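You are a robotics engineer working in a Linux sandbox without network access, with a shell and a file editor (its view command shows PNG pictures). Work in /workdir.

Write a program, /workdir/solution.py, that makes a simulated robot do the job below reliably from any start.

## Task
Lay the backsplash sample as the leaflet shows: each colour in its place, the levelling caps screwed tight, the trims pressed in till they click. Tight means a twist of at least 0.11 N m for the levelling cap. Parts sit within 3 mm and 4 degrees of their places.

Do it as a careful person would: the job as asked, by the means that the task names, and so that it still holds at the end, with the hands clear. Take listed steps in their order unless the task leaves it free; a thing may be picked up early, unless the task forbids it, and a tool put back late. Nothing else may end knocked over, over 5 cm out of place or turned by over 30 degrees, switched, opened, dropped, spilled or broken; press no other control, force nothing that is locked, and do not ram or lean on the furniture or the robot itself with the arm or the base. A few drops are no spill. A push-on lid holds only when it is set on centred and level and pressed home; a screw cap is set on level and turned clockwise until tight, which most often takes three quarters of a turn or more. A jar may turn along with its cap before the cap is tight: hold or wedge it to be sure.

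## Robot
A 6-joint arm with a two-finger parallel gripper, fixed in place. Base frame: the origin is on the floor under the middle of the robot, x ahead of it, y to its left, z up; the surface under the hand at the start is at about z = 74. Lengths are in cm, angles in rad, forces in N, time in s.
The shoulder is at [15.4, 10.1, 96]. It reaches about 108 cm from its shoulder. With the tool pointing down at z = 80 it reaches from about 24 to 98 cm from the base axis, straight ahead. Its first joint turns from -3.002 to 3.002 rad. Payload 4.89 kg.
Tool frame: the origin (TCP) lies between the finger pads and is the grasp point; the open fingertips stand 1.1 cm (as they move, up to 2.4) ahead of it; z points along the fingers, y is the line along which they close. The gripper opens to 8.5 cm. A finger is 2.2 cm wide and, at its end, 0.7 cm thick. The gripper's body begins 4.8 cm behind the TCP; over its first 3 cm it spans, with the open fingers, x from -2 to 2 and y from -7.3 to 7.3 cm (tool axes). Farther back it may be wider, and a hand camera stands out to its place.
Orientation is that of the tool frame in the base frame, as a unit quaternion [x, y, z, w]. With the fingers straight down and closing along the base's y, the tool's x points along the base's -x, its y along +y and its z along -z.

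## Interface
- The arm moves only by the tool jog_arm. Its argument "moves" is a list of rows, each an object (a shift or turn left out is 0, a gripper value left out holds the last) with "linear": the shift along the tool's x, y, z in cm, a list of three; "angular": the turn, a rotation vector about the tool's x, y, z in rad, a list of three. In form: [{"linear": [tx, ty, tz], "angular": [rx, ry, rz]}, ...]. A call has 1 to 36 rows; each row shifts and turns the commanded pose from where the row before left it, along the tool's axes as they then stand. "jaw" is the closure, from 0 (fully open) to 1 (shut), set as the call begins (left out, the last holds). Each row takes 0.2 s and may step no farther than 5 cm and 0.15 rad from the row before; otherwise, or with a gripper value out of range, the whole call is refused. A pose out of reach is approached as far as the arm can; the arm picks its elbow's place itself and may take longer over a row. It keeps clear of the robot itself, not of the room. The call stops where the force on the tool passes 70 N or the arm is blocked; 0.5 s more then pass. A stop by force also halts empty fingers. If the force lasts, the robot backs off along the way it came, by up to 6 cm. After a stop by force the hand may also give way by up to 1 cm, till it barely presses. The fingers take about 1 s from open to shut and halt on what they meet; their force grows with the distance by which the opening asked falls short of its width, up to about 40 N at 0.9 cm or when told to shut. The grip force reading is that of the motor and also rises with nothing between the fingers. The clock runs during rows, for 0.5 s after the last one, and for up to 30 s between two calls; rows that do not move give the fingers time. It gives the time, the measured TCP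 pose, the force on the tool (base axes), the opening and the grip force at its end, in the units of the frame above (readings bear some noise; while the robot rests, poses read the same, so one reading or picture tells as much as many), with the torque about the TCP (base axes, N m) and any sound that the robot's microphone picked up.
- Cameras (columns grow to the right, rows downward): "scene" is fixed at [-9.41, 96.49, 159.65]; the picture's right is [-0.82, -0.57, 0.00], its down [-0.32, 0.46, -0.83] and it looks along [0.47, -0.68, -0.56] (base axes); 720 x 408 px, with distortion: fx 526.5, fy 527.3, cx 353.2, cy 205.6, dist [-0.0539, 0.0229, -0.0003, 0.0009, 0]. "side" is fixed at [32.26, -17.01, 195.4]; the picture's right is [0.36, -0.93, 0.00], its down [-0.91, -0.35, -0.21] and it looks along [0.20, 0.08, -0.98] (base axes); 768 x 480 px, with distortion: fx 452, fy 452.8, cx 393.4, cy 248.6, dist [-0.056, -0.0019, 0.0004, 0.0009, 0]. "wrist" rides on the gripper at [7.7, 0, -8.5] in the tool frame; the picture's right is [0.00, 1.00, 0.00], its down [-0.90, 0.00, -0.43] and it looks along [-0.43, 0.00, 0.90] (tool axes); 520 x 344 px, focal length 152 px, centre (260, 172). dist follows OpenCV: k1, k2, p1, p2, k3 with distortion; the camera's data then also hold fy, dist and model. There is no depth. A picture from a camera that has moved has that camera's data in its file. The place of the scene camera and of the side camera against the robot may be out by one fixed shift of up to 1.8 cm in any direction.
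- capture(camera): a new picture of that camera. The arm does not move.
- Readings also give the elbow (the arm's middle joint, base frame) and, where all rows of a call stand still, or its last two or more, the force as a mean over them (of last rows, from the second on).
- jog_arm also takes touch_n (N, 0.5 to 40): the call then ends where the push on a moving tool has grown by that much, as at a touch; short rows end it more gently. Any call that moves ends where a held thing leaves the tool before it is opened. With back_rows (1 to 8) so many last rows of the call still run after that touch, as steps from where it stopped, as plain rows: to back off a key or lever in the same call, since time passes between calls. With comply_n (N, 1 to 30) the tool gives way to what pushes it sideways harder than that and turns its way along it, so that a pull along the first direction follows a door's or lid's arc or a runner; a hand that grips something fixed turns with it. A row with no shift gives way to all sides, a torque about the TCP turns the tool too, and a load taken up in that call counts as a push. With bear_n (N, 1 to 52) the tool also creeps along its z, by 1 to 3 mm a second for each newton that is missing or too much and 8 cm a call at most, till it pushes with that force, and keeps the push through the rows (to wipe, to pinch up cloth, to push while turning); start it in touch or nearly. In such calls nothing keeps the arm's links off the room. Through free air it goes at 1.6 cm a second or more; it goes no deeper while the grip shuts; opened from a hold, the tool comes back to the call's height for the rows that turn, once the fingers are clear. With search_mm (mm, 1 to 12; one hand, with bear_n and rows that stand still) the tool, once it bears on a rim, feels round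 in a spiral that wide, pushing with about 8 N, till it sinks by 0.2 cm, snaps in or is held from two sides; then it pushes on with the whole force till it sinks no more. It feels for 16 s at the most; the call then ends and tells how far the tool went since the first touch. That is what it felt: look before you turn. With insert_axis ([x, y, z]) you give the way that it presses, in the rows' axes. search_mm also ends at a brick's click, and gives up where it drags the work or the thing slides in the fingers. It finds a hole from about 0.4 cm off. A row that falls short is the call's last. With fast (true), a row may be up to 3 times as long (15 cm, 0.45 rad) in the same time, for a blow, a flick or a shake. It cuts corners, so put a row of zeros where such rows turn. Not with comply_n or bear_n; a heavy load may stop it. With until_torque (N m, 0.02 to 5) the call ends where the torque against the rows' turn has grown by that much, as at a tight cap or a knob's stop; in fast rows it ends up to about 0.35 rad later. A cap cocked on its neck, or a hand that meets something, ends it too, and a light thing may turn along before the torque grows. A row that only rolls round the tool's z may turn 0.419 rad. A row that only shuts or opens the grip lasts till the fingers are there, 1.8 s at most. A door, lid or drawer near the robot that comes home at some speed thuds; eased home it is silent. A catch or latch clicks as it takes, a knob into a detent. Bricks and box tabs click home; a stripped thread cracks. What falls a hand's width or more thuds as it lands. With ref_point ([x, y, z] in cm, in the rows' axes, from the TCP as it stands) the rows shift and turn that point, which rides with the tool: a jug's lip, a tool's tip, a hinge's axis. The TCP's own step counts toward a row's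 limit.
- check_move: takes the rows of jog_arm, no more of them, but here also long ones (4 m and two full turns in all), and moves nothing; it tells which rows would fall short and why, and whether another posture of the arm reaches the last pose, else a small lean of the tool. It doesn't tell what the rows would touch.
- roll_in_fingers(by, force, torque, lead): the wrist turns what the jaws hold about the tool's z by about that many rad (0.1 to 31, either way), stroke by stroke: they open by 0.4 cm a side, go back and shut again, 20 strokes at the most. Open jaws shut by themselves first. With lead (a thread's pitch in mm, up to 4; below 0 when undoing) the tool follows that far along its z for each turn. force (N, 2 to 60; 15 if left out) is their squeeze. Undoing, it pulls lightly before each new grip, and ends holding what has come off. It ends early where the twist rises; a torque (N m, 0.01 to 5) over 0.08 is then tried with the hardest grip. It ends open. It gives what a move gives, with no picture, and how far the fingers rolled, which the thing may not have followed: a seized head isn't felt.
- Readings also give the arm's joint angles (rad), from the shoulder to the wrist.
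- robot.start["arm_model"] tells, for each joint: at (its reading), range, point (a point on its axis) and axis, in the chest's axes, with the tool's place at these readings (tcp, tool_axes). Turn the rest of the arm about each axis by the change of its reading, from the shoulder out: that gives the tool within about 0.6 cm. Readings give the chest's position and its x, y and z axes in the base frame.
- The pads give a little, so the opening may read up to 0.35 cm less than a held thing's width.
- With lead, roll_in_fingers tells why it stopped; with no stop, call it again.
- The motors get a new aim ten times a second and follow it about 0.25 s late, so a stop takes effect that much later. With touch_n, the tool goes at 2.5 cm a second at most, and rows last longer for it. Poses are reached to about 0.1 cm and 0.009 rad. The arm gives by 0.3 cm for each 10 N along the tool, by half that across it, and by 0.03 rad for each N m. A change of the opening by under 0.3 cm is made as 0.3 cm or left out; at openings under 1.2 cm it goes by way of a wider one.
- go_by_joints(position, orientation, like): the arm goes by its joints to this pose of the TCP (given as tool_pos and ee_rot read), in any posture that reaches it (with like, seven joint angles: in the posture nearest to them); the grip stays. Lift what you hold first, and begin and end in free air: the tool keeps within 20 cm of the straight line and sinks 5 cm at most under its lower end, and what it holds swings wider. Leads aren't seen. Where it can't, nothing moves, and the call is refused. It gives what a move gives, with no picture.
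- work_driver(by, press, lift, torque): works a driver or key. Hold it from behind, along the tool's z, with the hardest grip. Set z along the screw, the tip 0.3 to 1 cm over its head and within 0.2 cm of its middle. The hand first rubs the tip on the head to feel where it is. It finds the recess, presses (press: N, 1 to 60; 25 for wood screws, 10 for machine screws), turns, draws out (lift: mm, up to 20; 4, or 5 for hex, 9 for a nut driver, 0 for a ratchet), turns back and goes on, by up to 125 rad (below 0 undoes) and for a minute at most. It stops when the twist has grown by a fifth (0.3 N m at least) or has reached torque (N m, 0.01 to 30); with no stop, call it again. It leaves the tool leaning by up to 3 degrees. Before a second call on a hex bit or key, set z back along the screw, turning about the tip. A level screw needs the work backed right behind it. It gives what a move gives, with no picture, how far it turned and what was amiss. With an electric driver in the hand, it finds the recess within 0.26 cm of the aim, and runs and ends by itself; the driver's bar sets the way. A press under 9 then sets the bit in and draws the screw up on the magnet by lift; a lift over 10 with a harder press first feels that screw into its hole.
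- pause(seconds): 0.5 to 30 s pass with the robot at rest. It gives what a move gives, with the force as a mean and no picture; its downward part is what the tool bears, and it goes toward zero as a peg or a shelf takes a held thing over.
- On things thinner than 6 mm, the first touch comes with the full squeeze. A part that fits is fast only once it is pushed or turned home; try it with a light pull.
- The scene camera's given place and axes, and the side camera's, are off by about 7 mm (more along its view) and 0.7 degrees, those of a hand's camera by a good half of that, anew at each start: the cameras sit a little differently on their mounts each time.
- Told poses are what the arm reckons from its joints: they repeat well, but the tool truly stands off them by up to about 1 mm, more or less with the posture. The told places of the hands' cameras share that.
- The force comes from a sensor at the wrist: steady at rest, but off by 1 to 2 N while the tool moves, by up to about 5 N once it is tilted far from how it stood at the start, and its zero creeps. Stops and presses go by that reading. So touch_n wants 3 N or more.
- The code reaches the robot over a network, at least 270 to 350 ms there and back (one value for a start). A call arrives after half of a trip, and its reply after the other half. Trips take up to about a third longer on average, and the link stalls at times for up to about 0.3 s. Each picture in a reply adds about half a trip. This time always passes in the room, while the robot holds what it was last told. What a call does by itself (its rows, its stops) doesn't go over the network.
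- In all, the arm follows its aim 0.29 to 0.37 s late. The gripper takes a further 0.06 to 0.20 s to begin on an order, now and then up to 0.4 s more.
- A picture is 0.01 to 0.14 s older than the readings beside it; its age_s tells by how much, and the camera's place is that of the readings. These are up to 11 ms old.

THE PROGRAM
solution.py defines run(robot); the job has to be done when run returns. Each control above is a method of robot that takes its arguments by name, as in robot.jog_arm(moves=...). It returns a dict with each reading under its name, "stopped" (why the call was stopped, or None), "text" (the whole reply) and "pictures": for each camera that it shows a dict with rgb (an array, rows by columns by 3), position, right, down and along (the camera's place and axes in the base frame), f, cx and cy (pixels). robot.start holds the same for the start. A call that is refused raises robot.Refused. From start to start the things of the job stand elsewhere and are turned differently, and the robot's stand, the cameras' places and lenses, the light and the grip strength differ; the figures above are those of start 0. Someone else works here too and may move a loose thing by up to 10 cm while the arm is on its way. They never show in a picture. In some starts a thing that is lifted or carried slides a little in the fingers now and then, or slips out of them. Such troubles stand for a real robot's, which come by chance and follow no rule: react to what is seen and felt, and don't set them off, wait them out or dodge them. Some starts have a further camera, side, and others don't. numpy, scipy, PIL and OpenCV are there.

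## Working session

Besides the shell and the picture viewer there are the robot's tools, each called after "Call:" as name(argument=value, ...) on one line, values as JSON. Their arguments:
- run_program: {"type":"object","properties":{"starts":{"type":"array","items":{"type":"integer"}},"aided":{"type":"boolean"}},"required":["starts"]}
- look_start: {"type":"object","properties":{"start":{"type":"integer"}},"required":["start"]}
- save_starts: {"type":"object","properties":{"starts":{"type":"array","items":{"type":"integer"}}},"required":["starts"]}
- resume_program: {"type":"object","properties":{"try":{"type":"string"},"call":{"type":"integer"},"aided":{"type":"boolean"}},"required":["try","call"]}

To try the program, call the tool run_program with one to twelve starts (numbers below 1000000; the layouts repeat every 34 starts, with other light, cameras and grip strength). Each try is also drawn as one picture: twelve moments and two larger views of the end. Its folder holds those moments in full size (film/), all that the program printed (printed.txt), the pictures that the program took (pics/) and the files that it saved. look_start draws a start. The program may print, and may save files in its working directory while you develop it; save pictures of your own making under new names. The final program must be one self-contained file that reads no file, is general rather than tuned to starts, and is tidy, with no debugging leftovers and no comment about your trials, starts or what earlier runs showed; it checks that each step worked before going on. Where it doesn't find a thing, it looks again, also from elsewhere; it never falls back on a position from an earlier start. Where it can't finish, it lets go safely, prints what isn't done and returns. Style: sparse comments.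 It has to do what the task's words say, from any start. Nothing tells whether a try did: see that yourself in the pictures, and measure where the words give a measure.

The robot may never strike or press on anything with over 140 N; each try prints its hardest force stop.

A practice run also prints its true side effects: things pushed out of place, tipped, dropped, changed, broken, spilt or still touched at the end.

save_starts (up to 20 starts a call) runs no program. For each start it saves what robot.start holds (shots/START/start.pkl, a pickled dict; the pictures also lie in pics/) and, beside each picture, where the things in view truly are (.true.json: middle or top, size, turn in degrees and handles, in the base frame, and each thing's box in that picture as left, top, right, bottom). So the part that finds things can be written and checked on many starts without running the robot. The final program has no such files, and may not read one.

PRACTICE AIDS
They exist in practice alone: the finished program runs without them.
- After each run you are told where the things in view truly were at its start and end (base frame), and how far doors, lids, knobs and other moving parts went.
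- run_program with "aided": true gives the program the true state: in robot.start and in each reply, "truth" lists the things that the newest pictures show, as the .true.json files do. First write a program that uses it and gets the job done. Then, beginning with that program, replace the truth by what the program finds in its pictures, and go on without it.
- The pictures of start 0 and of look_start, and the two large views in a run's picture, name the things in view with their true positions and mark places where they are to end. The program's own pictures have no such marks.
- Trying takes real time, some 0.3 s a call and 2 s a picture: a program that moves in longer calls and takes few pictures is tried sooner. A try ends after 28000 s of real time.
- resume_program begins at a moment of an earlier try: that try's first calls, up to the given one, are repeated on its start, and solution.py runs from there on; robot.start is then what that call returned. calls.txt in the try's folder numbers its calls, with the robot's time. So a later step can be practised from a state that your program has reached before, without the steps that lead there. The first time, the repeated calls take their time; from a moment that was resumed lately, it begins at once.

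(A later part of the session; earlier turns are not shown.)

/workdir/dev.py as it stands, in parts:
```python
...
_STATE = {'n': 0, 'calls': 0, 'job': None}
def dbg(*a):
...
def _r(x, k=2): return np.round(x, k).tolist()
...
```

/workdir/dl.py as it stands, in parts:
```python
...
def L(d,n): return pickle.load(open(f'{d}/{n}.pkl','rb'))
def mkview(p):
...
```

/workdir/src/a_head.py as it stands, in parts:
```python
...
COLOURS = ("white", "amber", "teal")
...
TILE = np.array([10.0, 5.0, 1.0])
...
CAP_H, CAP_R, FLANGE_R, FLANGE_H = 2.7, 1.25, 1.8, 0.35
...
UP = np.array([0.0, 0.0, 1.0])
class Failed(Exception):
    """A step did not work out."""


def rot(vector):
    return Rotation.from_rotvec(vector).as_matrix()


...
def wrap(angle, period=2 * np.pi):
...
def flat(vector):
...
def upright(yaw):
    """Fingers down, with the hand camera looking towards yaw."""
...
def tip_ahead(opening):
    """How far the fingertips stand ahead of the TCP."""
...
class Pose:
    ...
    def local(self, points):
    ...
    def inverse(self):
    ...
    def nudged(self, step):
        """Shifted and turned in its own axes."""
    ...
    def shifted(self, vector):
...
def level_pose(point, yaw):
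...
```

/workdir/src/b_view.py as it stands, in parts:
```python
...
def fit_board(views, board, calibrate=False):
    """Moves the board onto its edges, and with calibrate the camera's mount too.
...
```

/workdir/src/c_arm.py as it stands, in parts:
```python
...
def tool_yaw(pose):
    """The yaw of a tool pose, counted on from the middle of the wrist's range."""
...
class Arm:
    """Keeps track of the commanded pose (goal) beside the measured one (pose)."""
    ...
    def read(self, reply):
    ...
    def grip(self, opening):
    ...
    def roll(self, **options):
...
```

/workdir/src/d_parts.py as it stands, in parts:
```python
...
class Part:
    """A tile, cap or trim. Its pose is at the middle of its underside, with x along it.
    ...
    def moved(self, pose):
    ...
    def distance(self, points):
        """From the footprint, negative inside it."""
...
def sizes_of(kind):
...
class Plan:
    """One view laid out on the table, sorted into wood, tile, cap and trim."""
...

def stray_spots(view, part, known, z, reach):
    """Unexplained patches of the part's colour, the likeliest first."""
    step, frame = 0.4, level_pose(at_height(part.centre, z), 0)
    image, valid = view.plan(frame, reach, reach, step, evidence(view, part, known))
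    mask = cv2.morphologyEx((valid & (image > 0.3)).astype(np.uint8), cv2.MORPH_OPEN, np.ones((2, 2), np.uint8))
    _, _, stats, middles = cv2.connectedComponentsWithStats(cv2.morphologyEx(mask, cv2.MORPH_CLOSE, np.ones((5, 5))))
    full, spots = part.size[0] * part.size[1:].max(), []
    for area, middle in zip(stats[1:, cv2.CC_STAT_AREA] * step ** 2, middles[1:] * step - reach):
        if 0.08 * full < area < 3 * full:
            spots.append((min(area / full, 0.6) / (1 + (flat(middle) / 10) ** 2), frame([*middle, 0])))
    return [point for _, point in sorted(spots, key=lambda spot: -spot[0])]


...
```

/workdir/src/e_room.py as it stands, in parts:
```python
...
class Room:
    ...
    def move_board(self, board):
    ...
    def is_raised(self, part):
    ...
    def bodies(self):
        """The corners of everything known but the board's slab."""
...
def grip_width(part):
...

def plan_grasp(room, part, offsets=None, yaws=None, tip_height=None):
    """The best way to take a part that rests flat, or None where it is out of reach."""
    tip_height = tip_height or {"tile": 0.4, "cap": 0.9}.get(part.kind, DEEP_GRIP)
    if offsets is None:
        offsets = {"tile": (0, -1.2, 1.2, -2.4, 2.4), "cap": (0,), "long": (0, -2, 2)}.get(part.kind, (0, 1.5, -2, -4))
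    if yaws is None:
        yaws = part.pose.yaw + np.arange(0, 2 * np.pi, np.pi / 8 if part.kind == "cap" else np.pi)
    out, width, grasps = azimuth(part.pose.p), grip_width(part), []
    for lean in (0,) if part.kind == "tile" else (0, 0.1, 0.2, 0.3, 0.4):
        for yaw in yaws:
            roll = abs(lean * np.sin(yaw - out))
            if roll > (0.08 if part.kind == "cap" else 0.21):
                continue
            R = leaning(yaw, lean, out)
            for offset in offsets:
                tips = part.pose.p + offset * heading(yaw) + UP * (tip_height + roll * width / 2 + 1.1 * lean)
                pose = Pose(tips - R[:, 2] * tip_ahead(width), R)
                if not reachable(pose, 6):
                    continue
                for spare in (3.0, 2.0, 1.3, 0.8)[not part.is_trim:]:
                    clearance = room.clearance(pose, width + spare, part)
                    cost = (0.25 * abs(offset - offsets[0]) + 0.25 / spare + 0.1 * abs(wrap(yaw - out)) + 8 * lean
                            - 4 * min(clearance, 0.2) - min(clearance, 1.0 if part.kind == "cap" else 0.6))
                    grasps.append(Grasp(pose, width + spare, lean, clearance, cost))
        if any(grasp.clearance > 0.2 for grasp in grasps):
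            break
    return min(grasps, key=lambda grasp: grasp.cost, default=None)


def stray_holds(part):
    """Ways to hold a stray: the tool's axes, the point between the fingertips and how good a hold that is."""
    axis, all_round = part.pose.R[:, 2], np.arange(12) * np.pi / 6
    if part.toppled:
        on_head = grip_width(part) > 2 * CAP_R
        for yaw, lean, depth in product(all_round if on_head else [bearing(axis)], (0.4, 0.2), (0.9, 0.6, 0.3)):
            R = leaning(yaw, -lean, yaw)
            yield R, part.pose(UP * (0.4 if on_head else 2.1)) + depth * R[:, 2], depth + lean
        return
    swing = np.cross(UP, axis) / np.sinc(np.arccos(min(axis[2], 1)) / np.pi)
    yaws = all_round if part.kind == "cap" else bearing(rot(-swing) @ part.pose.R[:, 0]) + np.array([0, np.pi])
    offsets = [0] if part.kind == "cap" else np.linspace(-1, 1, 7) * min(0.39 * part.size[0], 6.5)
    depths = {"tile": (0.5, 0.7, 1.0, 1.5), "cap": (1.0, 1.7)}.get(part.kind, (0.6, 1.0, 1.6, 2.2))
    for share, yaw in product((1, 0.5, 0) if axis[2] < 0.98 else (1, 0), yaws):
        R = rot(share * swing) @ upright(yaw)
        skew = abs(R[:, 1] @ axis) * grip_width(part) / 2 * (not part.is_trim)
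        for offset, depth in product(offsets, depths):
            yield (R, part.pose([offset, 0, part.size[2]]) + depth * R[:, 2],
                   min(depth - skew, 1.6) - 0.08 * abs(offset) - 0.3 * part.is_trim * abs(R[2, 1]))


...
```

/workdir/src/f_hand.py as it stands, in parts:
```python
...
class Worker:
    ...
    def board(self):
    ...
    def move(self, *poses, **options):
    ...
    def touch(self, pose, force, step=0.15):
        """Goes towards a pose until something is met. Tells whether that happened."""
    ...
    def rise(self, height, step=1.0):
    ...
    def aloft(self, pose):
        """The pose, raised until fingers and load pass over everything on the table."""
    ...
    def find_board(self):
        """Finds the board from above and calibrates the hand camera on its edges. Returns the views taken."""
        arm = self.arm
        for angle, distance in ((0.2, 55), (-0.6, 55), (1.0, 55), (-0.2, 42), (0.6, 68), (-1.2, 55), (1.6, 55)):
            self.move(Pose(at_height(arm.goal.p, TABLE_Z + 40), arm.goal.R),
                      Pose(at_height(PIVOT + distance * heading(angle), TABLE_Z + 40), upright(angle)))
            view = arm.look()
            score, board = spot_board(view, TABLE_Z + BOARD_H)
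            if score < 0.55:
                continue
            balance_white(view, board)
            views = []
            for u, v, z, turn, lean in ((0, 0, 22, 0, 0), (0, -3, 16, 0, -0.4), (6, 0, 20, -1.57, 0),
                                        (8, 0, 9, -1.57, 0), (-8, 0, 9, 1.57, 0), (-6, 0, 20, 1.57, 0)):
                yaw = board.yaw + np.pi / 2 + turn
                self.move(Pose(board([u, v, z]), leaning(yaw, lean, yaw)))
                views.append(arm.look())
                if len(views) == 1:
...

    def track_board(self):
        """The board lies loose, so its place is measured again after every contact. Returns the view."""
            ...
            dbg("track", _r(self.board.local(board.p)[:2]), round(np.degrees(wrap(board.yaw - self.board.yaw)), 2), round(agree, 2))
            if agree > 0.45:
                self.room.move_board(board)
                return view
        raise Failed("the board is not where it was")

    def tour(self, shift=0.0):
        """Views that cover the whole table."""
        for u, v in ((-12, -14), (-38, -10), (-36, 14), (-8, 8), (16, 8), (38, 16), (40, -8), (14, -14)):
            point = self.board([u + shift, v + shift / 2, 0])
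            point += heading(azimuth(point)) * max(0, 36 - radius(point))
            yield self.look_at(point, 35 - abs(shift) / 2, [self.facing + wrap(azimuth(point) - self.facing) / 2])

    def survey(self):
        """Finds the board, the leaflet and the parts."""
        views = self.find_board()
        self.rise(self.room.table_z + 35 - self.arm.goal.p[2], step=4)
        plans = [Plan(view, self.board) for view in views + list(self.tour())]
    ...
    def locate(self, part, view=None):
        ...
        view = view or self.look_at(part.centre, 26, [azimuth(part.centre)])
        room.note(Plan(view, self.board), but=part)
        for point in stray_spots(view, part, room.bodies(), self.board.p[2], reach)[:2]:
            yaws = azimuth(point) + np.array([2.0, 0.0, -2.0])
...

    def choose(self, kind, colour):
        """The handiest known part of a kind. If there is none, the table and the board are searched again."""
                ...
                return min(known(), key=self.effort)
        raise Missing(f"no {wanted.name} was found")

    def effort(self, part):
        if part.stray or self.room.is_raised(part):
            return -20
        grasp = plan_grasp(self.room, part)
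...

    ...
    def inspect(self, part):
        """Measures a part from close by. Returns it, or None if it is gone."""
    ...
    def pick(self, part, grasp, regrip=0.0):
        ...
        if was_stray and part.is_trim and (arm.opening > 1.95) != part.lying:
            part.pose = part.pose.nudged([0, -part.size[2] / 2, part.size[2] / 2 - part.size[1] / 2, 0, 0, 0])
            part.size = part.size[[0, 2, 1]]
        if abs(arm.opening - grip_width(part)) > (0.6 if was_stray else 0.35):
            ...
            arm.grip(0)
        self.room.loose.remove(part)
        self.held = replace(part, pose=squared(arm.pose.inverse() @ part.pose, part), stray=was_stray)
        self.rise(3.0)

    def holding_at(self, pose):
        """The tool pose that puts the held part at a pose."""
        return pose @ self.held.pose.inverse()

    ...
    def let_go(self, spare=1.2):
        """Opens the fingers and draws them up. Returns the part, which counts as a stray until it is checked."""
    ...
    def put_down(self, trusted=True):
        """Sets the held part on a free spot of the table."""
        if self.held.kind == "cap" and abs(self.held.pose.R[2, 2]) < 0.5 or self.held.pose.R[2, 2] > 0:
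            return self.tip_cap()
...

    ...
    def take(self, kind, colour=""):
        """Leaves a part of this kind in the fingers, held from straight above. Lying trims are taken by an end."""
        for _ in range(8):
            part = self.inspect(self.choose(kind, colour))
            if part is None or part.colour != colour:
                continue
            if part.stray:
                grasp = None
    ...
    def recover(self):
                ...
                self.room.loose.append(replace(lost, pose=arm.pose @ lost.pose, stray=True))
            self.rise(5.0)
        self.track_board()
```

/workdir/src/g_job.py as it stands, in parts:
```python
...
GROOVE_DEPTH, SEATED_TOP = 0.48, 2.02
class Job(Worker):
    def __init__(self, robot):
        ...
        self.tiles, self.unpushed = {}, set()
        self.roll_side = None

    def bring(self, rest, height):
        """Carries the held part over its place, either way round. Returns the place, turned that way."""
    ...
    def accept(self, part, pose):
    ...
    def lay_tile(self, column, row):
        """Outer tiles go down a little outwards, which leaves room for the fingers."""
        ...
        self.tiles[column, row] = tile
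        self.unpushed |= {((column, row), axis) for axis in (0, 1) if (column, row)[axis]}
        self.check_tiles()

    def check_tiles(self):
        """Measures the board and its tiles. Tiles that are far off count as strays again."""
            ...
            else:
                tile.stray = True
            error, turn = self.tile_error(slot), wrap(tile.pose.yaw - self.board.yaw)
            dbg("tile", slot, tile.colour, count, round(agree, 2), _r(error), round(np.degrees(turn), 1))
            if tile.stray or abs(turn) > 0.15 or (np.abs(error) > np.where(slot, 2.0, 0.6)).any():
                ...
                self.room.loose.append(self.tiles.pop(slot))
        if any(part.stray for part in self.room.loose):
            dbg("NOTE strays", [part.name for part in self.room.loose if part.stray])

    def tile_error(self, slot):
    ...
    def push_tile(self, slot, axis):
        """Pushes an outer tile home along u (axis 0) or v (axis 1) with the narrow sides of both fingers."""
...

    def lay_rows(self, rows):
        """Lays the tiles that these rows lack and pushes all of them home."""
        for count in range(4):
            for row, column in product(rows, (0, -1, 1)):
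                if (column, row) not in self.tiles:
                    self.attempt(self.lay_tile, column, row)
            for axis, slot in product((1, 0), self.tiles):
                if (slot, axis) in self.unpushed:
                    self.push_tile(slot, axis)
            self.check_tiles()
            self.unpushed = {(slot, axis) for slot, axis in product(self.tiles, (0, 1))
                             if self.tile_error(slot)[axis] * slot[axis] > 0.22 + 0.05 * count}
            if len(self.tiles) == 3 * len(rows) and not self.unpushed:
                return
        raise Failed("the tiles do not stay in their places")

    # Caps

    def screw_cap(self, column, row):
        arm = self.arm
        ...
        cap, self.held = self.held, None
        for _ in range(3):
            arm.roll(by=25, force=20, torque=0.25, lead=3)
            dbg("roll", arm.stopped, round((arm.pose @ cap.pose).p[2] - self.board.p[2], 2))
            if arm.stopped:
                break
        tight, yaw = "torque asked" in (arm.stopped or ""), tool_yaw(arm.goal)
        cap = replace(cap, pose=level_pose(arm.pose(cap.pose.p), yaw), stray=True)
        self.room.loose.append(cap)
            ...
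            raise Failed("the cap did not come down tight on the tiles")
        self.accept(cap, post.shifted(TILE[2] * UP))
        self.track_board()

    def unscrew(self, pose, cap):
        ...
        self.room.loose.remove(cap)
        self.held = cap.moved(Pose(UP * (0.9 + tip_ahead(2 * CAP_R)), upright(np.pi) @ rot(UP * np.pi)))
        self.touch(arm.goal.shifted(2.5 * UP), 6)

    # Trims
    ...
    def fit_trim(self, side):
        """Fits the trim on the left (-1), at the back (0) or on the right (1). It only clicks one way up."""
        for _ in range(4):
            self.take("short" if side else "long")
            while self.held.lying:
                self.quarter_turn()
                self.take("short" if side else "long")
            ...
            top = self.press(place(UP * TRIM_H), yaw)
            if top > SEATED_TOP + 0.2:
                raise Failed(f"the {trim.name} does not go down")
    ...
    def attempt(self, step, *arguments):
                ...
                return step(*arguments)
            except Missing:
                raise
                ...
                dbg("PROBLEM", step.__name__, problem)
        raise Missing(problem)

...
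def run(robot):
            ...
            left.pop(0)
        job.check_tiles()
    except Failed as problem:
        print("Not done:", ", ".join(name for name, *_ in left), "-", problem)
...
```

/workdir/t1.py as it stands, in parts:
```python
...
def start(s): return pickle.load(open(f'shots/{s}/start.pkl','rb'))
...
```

```bash
cd /workdir && python - <<'E'
def sub(p, *pairs):
    s=open(p).read()
    for a,b in pairs:
        assert s.count(a)==1,(p,a,s.count(a))
        s=s.replace(a,b)
    open(p,'w').write(s)
open('ed.py','w').write('''def sub(p, *pairs):
    s=open(p).read()
    for a,b in pairs:
        assert s.count(a)==1,(p,a,s.count(a))
        s=s.replace(a,b)
    open(p,'w').write(s)
def between(p,a,b,new):
    s=open(p).read(); i=s.index(a); j=s.index(b,i) if b else len(s); open(p,'w').write(s[:i]+new+s[j:])
''')
from ed import *
sub('src/a_head.py',('''    """A step did not work out."""
''','''    """A step did not work out."""


class Hopeless(Failed):
    """Trying the step again will not help."""
'''))
sub('src/e_room.py',('''def plan_grasp(''','''def squared(pose, part):
    """A part's pose in the tool frame, once the fingers have centred it and squared it to their pads."""
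    y, z = np.array([0, np.copysign(1, pose.R[1, 1]), 0]), pose.R[:, 2] * [1, 0, 1]
    z /= np.linalg.norm(z)
    return Pose(pose(UP * part.size[2] / 2) * [1, 0, 1] - z * part.size[2] / 2, np.array([np.cross(y, z), y, z]).T)


def plan_grasp('''),
('''        skew = abs(R[:, 1] @ axis) * grip_width(part) / 2 * (not part.is_trim)
''','''        skew = abs(R[:, 1] @ axis) * grip_width(part) / 2 + 0.5 * abs(R[:, 0] @ axis)
'''),
('''            yield (R, part.pose([offset, 0, part.size[2]]) + depth * R[:, 2],
                   min(depth - skew, 1.6) - 0.08 * abs(offset) - 0.3 * part.is_trim * abs(R[2, 1]))
''','''            tips = part.pose([offset, 0, part.size[2]]) + depth * R[:, 2]
            yield R, tips, min(depth, 1.6) - skew - 0.08 * abs(offset)
'''))
sub('src/f_hand.py',
('''        room.note(Plan(view, self.board), but=part)
''',''),
('raise Missing(','raise Hopeless('),
('''            part.pose = part.pose.nudged([0, -part.size[2] / 2, part.size[2] / 2 - part.size[1] / 2, 0, 0, 0])
''','''            part.pose = part.pose.nudged([0, 0, (part.size[2] - part.size[1]) / 2, 0, 0, 0])
'''),
('''        self.room.loose.remove(part)
        self.held = replace(part, pose=squared(arm.pose.inverse() @ part.pose, part), stray=was_stray)
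        self.rise(3.0)
''','''        self.room.loose.remove(part)
        self.held = part.moved(squared(arm.pose.inverse() @ part.pose, part))
        if was_stray and self.touch(arm.goal.shifted(1.0 * UP), 9, step=0.25):
            self.let_go()
            raise Failed(f"the {part.name} is caught")
        self.rise(3.0)
'''),
('''        if self.held.kind == "cap" and abs(self.held.pose.R[2, 2]) < 0.5 or self.held.pose.R[2, 2] > 0:''','''        if self.held.kind == "cap" and self.held.pose.R[2, 2] > -0.5:'''),
('''        if part.stray or self.room.is_raised(part):
            return -20''','''        if part.stray or self.room.is_raised(part):
            return -20.0'''),
('''        for _ in range(8):
            part = self.inspect(self.choose(kind, colour))
            if part is None or part.colour != colour:
                continue
''','''        for _ in range(10):
            strays = [part for part in self.room.loose if part.stray]
            part = self.inspect(strays[0] if strays else self.choose(kind, colour))
            if part is None or not (part.stray or (part.kind, part.colour) == (kind, colour)):
                continue
'''),
('''            self.rise(5.0)
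        self.track_board()
''','''            self.rise(5.0)
'''),
('''            if agree > 0.45:
                self.room.move_board(board)
                return view
        raise Failed("the board is not where it was")
''','''            if agree > 0.45:
                self.room.move_board(board)
                self.scan_board(view)
                return view
        raise Failed("the board is not where it was")

    def scan_board(self, view):
        """Notes anything that lies on the board unaccounted for."""
        room = self.room
        for kind, colour in [("tile", colour) for colour in COLOURS] + [("cap", ""), ("short", "")]:
            part = Part(kind, sizes_of(kind)[0], self.board, colour, stray=True)
            for point in stray_spots(view, part, room.bodies(), self.board.p[2] + 1, 18, least=0.3)[:1]:
                if room.slab.distance(point) < 0 and not any(other.stray for other in room.loose):
                    dbg("NOTE scan", part.name, _r(self.board.local(point), 1))
                    room.loose.append(part.moved(level_pose(point, 0)))
'''))
sub('src/d_parts.py',('def stray_spots(view, part, known, z, reach):','def stray_spots(view, part, known, z, reach, least=0.08):'),('if 0.08 * full < area','if least * full < area'))
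sub('src/g_job.py',
('''        self.unpushed |= {((column, row), axis) for axis in (0, 1) if (column, row)[axis]}
        self.check_tiles()
''','''        self.unpushed |= {((column, row), axis) for axis in (0, 1) if (column, row)[axis]}
'''),
('''        if any(part.stray for part in self.room.loose):
            dbg("NOTE strays", [part.name for part in self.room.loose if part.stray])
''',''),
('''                tile.stray = True
                self.room.laid.remove(tile)
''','''                dbg("NOTE off", slot, tile.name)
                tile.stray = True
                self.room.laid.remove(tile)
'''),
('''        arm = self.arm
        self.take("cap")
''','''        arm = self.arm
        self.track_board()
        self.take("cap")
'''),
('''        for _ in range(3):
            arm.roll(by=25, force=20, torque=0.25, lead=3)
''','''        for _ in range(3):
            arm.roll(by=25, force=20, torque=0.25, lead=3)
            tight = "torque asked" in (arm.stopped or "")
'''),
('''            if arm.stopped:
                break
        tight, yaw = "torque asked" in (arm.stopped or ""), tool_yaw(arm.goal)
''','''            if tight:
                break
        yaw = tool_yaw(arm.goal)
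'''),
('''        self.accept(cap, post.shifted(TILE[2] * UP))
        self.track_board()
''','''        self.accept(cap, post.shifted(TILE[2] * UP))
'''),
('''        self.held = cap.moved(Pose(UP * (0.9 + tip_ahead(2 * CAP_R)), upright(np.pi) @ rot(UP * np.pi)))
        self.touch(arm.goal.shifted(2.5 * UP), 6)
''','''        self.held = cap.moved(Pose(UP * (0.9 + tip_ahead(2 * CAP_R)), rot([np.pi, 0, 0])))
        if self.touch(arm.goal.shifted(2.5 * UP), 6):
            self.let_go()
            raise Hopeless("a cap is stuck on its post")
'''),
('''        for _ in range(4):
            self.take("short" if side else "long")
''','''        for _ in range(4):
            self.track_board()
            self.take("short" if side else "long")
'''),
('''                self.roll_side = None
                self.track_board()
''','''                self.roll_side = None
'''),
('top > SEATED_TOP + 0.2:','top > SEATED_TOP + 0.15:'),
('''        for _ in range(8):
            try:''','''        for _ in range(12):
            try:'''),
('except Missing:','except Hopeless:'),('raise Missing(problem)','raise Hopeless(problem)'),
('''        job.check_tiles()
''','''        dbg_end(job)
'''))
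between('src/g_job.py','    def lay_rows','    # Caps','''    def lay_rows(self, rows):
        """Lays the tiles that these rows lack and pushes all of them home."""
        slots, rounds = [(column, row) for row in rows for column in (0, -1, 1)], 0
        for _ in range(12):
            self.check_tiles()
            empty = [slot for slot in slots if slot not in self.tiles]
            if empty:
                self.lay_tile(*empty[0])
                continue
            pushes = [(slot, axis) for axis, slot in product((1, 0), slots) if (slot, axis) in self.unpushed
                      or self.tile_error(slot)[axis] * slot[axis] > 0.2 + 0.05 * rounds]
            if not pushes:
                return
            for slot, axis in pushes:
                self.push_tile(slot, axis)
            rounds += 1
        raise Failed("the tiles do not stay in their places")

''')
E
cat >> dev.py <<'E'
def _things():
    t = _STATE.get('truth'); return (t['things'] if isinstance(t, dict) else t) or []
def _pp(p): return (p.kind, p.size, p.pose.p, p.pose.R, p.colour)
def dbg_stray(job, part, found, filled, point, views):
    T = [t for t in _things() if part.kind in t['name']]; note = ''
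    if T:
        t = min(T, key=lambda t: np.linalg.norm(t['centre'] - found.centre))
        note = 'err %s yaw %.0f tilt %.0f/%s' % (_r(found.centre - t['centre'], 1), np.degrees(wrap(found.pose.yaw - np.radians(t['yaw']), np.pi)), np.degrees(np.arccos(np.clip(found.pose.R[2, 2], -1, 1))), t.get('tilt', 0))
    dbg('STRAY', part.name, 'p%d' % (_STATE['n'] - 1), 'at', _r(job.board.local(found.centre), 1), 'fill %.2f' % filled, note)
    _pk.dump(dict(part=_pp(part), found=_pp(found), point=point, known=job.room.bodies(), views=[v.name for v in views]), open('s%d.pkl' % (_STATE['n'] - 1), 'wb'))
_look3 = Arm.look
def _look4(self):
    v = _look3(self); v.name = 'p%d' % (_STATE['n'] - 1); return v
Arm.look = _look4
def dbg_end(job):
    job.track_board()
    for t in _things():
        q = job.board.local(t['centre'])
        if abs(q[0]) < 20 and abs(q[1]) < 12: dbg('FINAL', t['name'].replace(' ', '_'), *_r(q), round(np.degrees(wrap(np.radians(t['yaw']) - job.board.yaw, np.pi)), 1), t.get('tilt', 0))
E
cat > drops.py <<'E'
_DROP = dict(tile=0.45, cap=0.5, long=0.7, short=0.4); _RNG = {}
_bring = Job.bring
def _bring2(self, rest, height):
    r = _RNG.setdefault('r', np.random.default_rng(int(abs(self.robot_seed) * 1000) + 1))
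    k = self.held.kind; n = _RNG.get(k, 0)
    if r.random() < _DROP[k] and n < {'tile': 5, 'cap': 3}.get(k, 1):
        _RNG[k] = n + 1
        away = self.arm.goal.p - rest.p; away[2] = 0; d = r.choice([0, r.uniform(0, 12), r.uniform(8, 22)])
        p = rest.p + away / flat(away) * min(d, flat(away)) + np.r_[r.normal(0, 1, 2), 0]
        if self.board.local(p)[1] > 6: p = p - self.board.R[:, 1] * (self.board.local(p)[1] - 6)
        rest = _bring(self, Pose(p, rest.R @ rot(UP * r.normal(0, 0.02 + 0.03 * d))), height + 3.5)
        g = self.arm.goal; tilt = np.r_[r.normal(0, [0.2, {'cap': 0.45, 'tile': 0.1}.get(k, 0.02)]), 0]
        if k == 'cap': tilt[1] = min(abs(tilt[1]) * 2, 1.0) * -1
        self.move(self.aloft(Pose(g.p - 3 * UP, g.R @ rot(tilt))), settle=0)
        self.arm.grip(self.arm.opening + 2.5); self.arm.move(self.arm.goal.shifted(3 * UP)); self.arm.grip(0)
        raise Failed('forced drop')
    return _bring(self, rest, height)
Job.bring = _bring2
_init = Job.__init__
def _init2(self, robot): _init(self, robot); self.robot_seed = float(np.asarray(robot.start['pictures']['wrist']['rgb']).mean())
Job.__init__ = _init2
E
./build.sh dev.py && cat > t2.py <<'E'
from dl import *
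for s in (0,2,3,4,7,9,11,13,16,18,23,33):
    o=[]
    for n in ('p1','p2'):
        p=L(f'runs/020_start{s}',n); q=L(f'runs/020_start{s}','p8'); p.update(correction=q['correction'],gains=q['gains'],board=q['board'])
        v,B=mkview(p); b,a=fit_board([v],B.nudged([0.5,-0.4,0,0,0,0.02])); o.append((B.local(b.p)[:2].round(2).tolist(),round(np.degrees(wrap(b.yaw-B.yaw)),2),round(a,2)))
    print(s,o)
E
python t2.py
```

```text
0 [([-0.01, 0.01], np.float64(0.04), np.float64(0.89)), ([-0.0, -0.01], np.float64(-0.05), np.float64(0.84))]
2 [([0.0, -0.02], np.float64(-0.01), np.float64(0.9)), ([-0.01, 0.02], np.float64(0.01), np.float64(0.91))]
3 [([0.02, 0.01], np.float64(0.04), np.float64(0.94)), ([-0.01, -0.0], np.float64(0.02), np.float64(0.95))]
4 [([-0.01, -0.01], np.float64(0.02), np.float64(0.95)), ([-0.0, 0.0], np.float64(-0.05), np.float64(0.91))]
7 [([-0.01, 0.0], np.float64(0.02), np.float64(0.98)), ([0.01, 0.04], np.float64(-0.01), np.float64(0.97))]
9 [([-0.0, -0.0], np.float64(0.06), np.float64(0.96)), ([0.01, 0.02], np.float64(-0.09), np.float64(0.92))]
11 [([0.0, 0.0], np.float64(0.04), np.float64(0.99)), ([0.0, 0.02], np.float64(0.0), np.float64(0.88))]
13 [([0.0, 0.0], np.float64(0.02), np.float64(0.95)), ([0.0, -0.0], np.float64(-0.04), np.float64(0.96))]
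16 [([-0.01, -0.01], np.float64(0.02), np.float64(0.96)), ([-0.0, 0.0], np.float64(-0.11), np.float64(0.92))]
18 [([-0.02, -0.02], np.float64(-0.02), np.float64(0.91)), ([-0.0, 0.04], np.float64(-0.02), np.float64(0.92))]
23 [([-0.0, -0.02], np.float64(-0.01), np.float64(0.9)), ([0.0, 0.01], np.float64(-0.05), np.float64(0.95))]
33 [([-0.0, 0.01], np.float64(0.02), np.float64(0.91)), ([-0.0, -0.0], np.float64(0.04), np.float64(0.9))]
```

```bash
cd /workdir && wc -l src/* && cat build.sh dev.py drops.py
```

```text
  117 src/a_head.py
  211 src/b_view.py
   98 src/c_arm.py
  347 src/d_parts.py
  258 src/e_room.py
  376 src/f_hand.py
  313 src/g_job.py
 1720 total
#!/bin/bash
cd /workdir; cat src/[a-y]_*.py > lib.py; cat lib.py "$@" > solution.py


# ======== dev hooks
import pickle as _pk, time as _time
_LOG = open('log.txt', 'w')
_STATE = {'n': 0, 'calls': 0, 'job': None}
def dbg(*a):
    print(*a, file=_LOG); _LOG.flush()
def _r(x, k=2): return np.round(x, k).tolist()
_read = Arm.read
def _read2(self, reply):
    _read(self, reply)
    import inspect
    names = [f.function for f in inspect.stack(0)[1:8] if f.function not in ('run', '<module>', 'move', 'wait', 'shift', '_call', 'attempt')]
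    snd = {k: reply[k] for k in reply if 'sound' in k or 'heard' in k}
    dbg('  c%d t%.0f' % (_STATE['calls'], reply['time']), '<'.join(names[:2]), 'p', _r(self.pose.p), 'y%.3f' % tool_yaw(self.pose), 'F', _r(self.force, 1), 'T', _r(self.torque), 'op %.2f/%.0f' % (self.opening, reply['finger_force']), (self.stopped or '')[:60], snd or '')
    _STATE['calls'] += 1
Arm.read = _read2
_look = Arm.look
def _look2(self, name=None):
    d = self.robot.capture(camera='wrist'); pic = dict(d['pictures']['wrist'])
    job = _STATE['job']; board = job.room.board if job and job.room else None
    pic.update(opening=self.opening, truth=d.get('truth'), correction=self.camera.correction.copy(), gains=self.camera.gains.copy(), mount=(self.camera.told_mount.p, self.camera.told_mount.R), board=None if board is None else (board.p, board.R))
    if job and job.held: pic['held'] = (job.held.kind, job.held.colour, job.held.size, job.held.pose.p, job.held.pose.R)
    import inspect
    pic['who'] = [f.function for f in inspect.stack(0)[1:5]]
    _pk.dump(pic, open('%s.pkl' % (name or 'p%d' % _STATE['n']), 'wb'))
    dbg('  c%d PIC' % _STATE['calls'], name or 'p%d' % _STATE['n'], '<'.join(pic['who'][:2])); _STATE['calls'] += 1
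    _STATE['n'] += 1; _STATE['truth'] = d.get('truth')
    return View(self.camera, d['pictures']['wrist'], self.opening)
Arm.look = _look2
def truth(arm, cam='side'):
    _STATE['calls'] += 1
    t = arm.robot.capture(camera=cam).get('truth')
    return t['things'] if isinstance(t, dict) else t
def near_truth(arm, name, p, cam='side'):
    T = [t for t in truth(arm, cam) if name in t['name']]
    t = min(T, key=lambda t: flat(np.array(t['centre'])[:2] - np.array(p)[:2]))
    return t
def _things():
    t = _STATE.get('truth'); return (t['things'] if isinstance(t, dict) else t) or []
def _pp(p): return (p.kind, p.size, p.pose.p, p.pose.R, p.colour)
def dbg_stray(job, part, found, filled, point, views):
    T = [t for t in _things() if part.kind in t['name']]; note = ''
    if T:
        t = min(T, key=lambda t: np.linalg.norm(t['centre'] - found.centre))
        note = 'err %s yaw %.0f tilt %.0f/%s' % (_r(found.centre - t['centre'], 1), np.degrees(wrap(found.pose.yaw - np.radians(t['yaw']), np.pi)), np.degrees(np.arccos(np.clip(found.pose.R[2, 2], -1, 1))), t.get('tilt', 0))
    dbg('STRAY', part.name, 'p%d' % (_STATE['n'] - 1), 'at', _r(job.board.local(found.centre), 1), 'fill %.2f' % filled, note)
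    _pk.dump(dict(part=_pp(part), found=_pp(found), point=point, known=job.room.bodies(), views=[v.name for v in views]), open('s%d.pkl' % (_STATE['n'] - 1), 'wb'))
_look3 = Arm.look
def _look4(self):
    v = _look3(self); v.name = 'p%d' % (_STATE['n'] - 1); return v
Arm.look = _look4
def dbg_end(job):
    job.track_board()
    for t in _things():
        q = job.board.local(t['centre'])
        if abs(q[0]) < 20 and abs(q[1]) < 12: dbg('FINAL', t['name'].replace(' ', '_'), *_r(q), round(np.degrees(wrap(np.radians(t['yaw']) - job.board.yaw, np.pi)), 1), t.get('tilt', 0))
_DROP = dict(tile=0.45, cap=0.5, long=0.7, short=0.4); _RNG = {}
_bring = Job.bring
def _bring2(self, rest, height):
    r = _RNG.setdefault('r', np.random.default_rng(int(abs(self.robot_seed) * 1000) + 1))
    k = self.held.kind; n = _RNG.get(k, 0)
    if r.random() < _DROP[k] and n < {'tile': 5, 'cap': 3}.get(k, 1):
        _RNG[k] = n + 1
        away = self.arm.goal.p - rest.p; away[2] = 0; d = r.choice([0, r.uniform(0, 12), r.uniform(8, 22)])
        p = rest.p + away / flat(away) * min(d, flat(away)) + np.r_[r.normal(0, 1, 2), 0]
        if self.board.local(p)[1] > 6: p = p - self.board.R[:, 1] * (self.board.local(p)[1] - 6)
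        rest = _bring(self, Pose(p, rest.R @ rot(UP * r.normal(0, 0.02 + 0.03 * d))), height + 3.5)
        g = self.arm.goal; tilt = np.r_[r.normal(0, [0.2, {'cap': 0.45, 'tile': 0.1}.get(k, 0.02)]), 0]
        if k == 'cap': tilt[1] = min(abs(tilt[1]) * 2, 1.0) * -1
        self.move(self.aloft(Pose(g.p - 3 * UP, g.R @ rot(tilt))), settle=0)
        self.arm.grip(self.arm.opening + 2.5); self.arm.move(self.arm.goal.shifted(3 * UP)); self.arm.grip(0)
        raise Failed('forced drop')
    return _bring(self, rest, height)
Job.bring = _bring2
_init = Job.__init__
def _init2(self, robot): _init(self, robot); self.robot_seed = float(np.asarray(robot.start['pictures']['wrist']['rgb']).mean())
Job.__init__ = _init2
```

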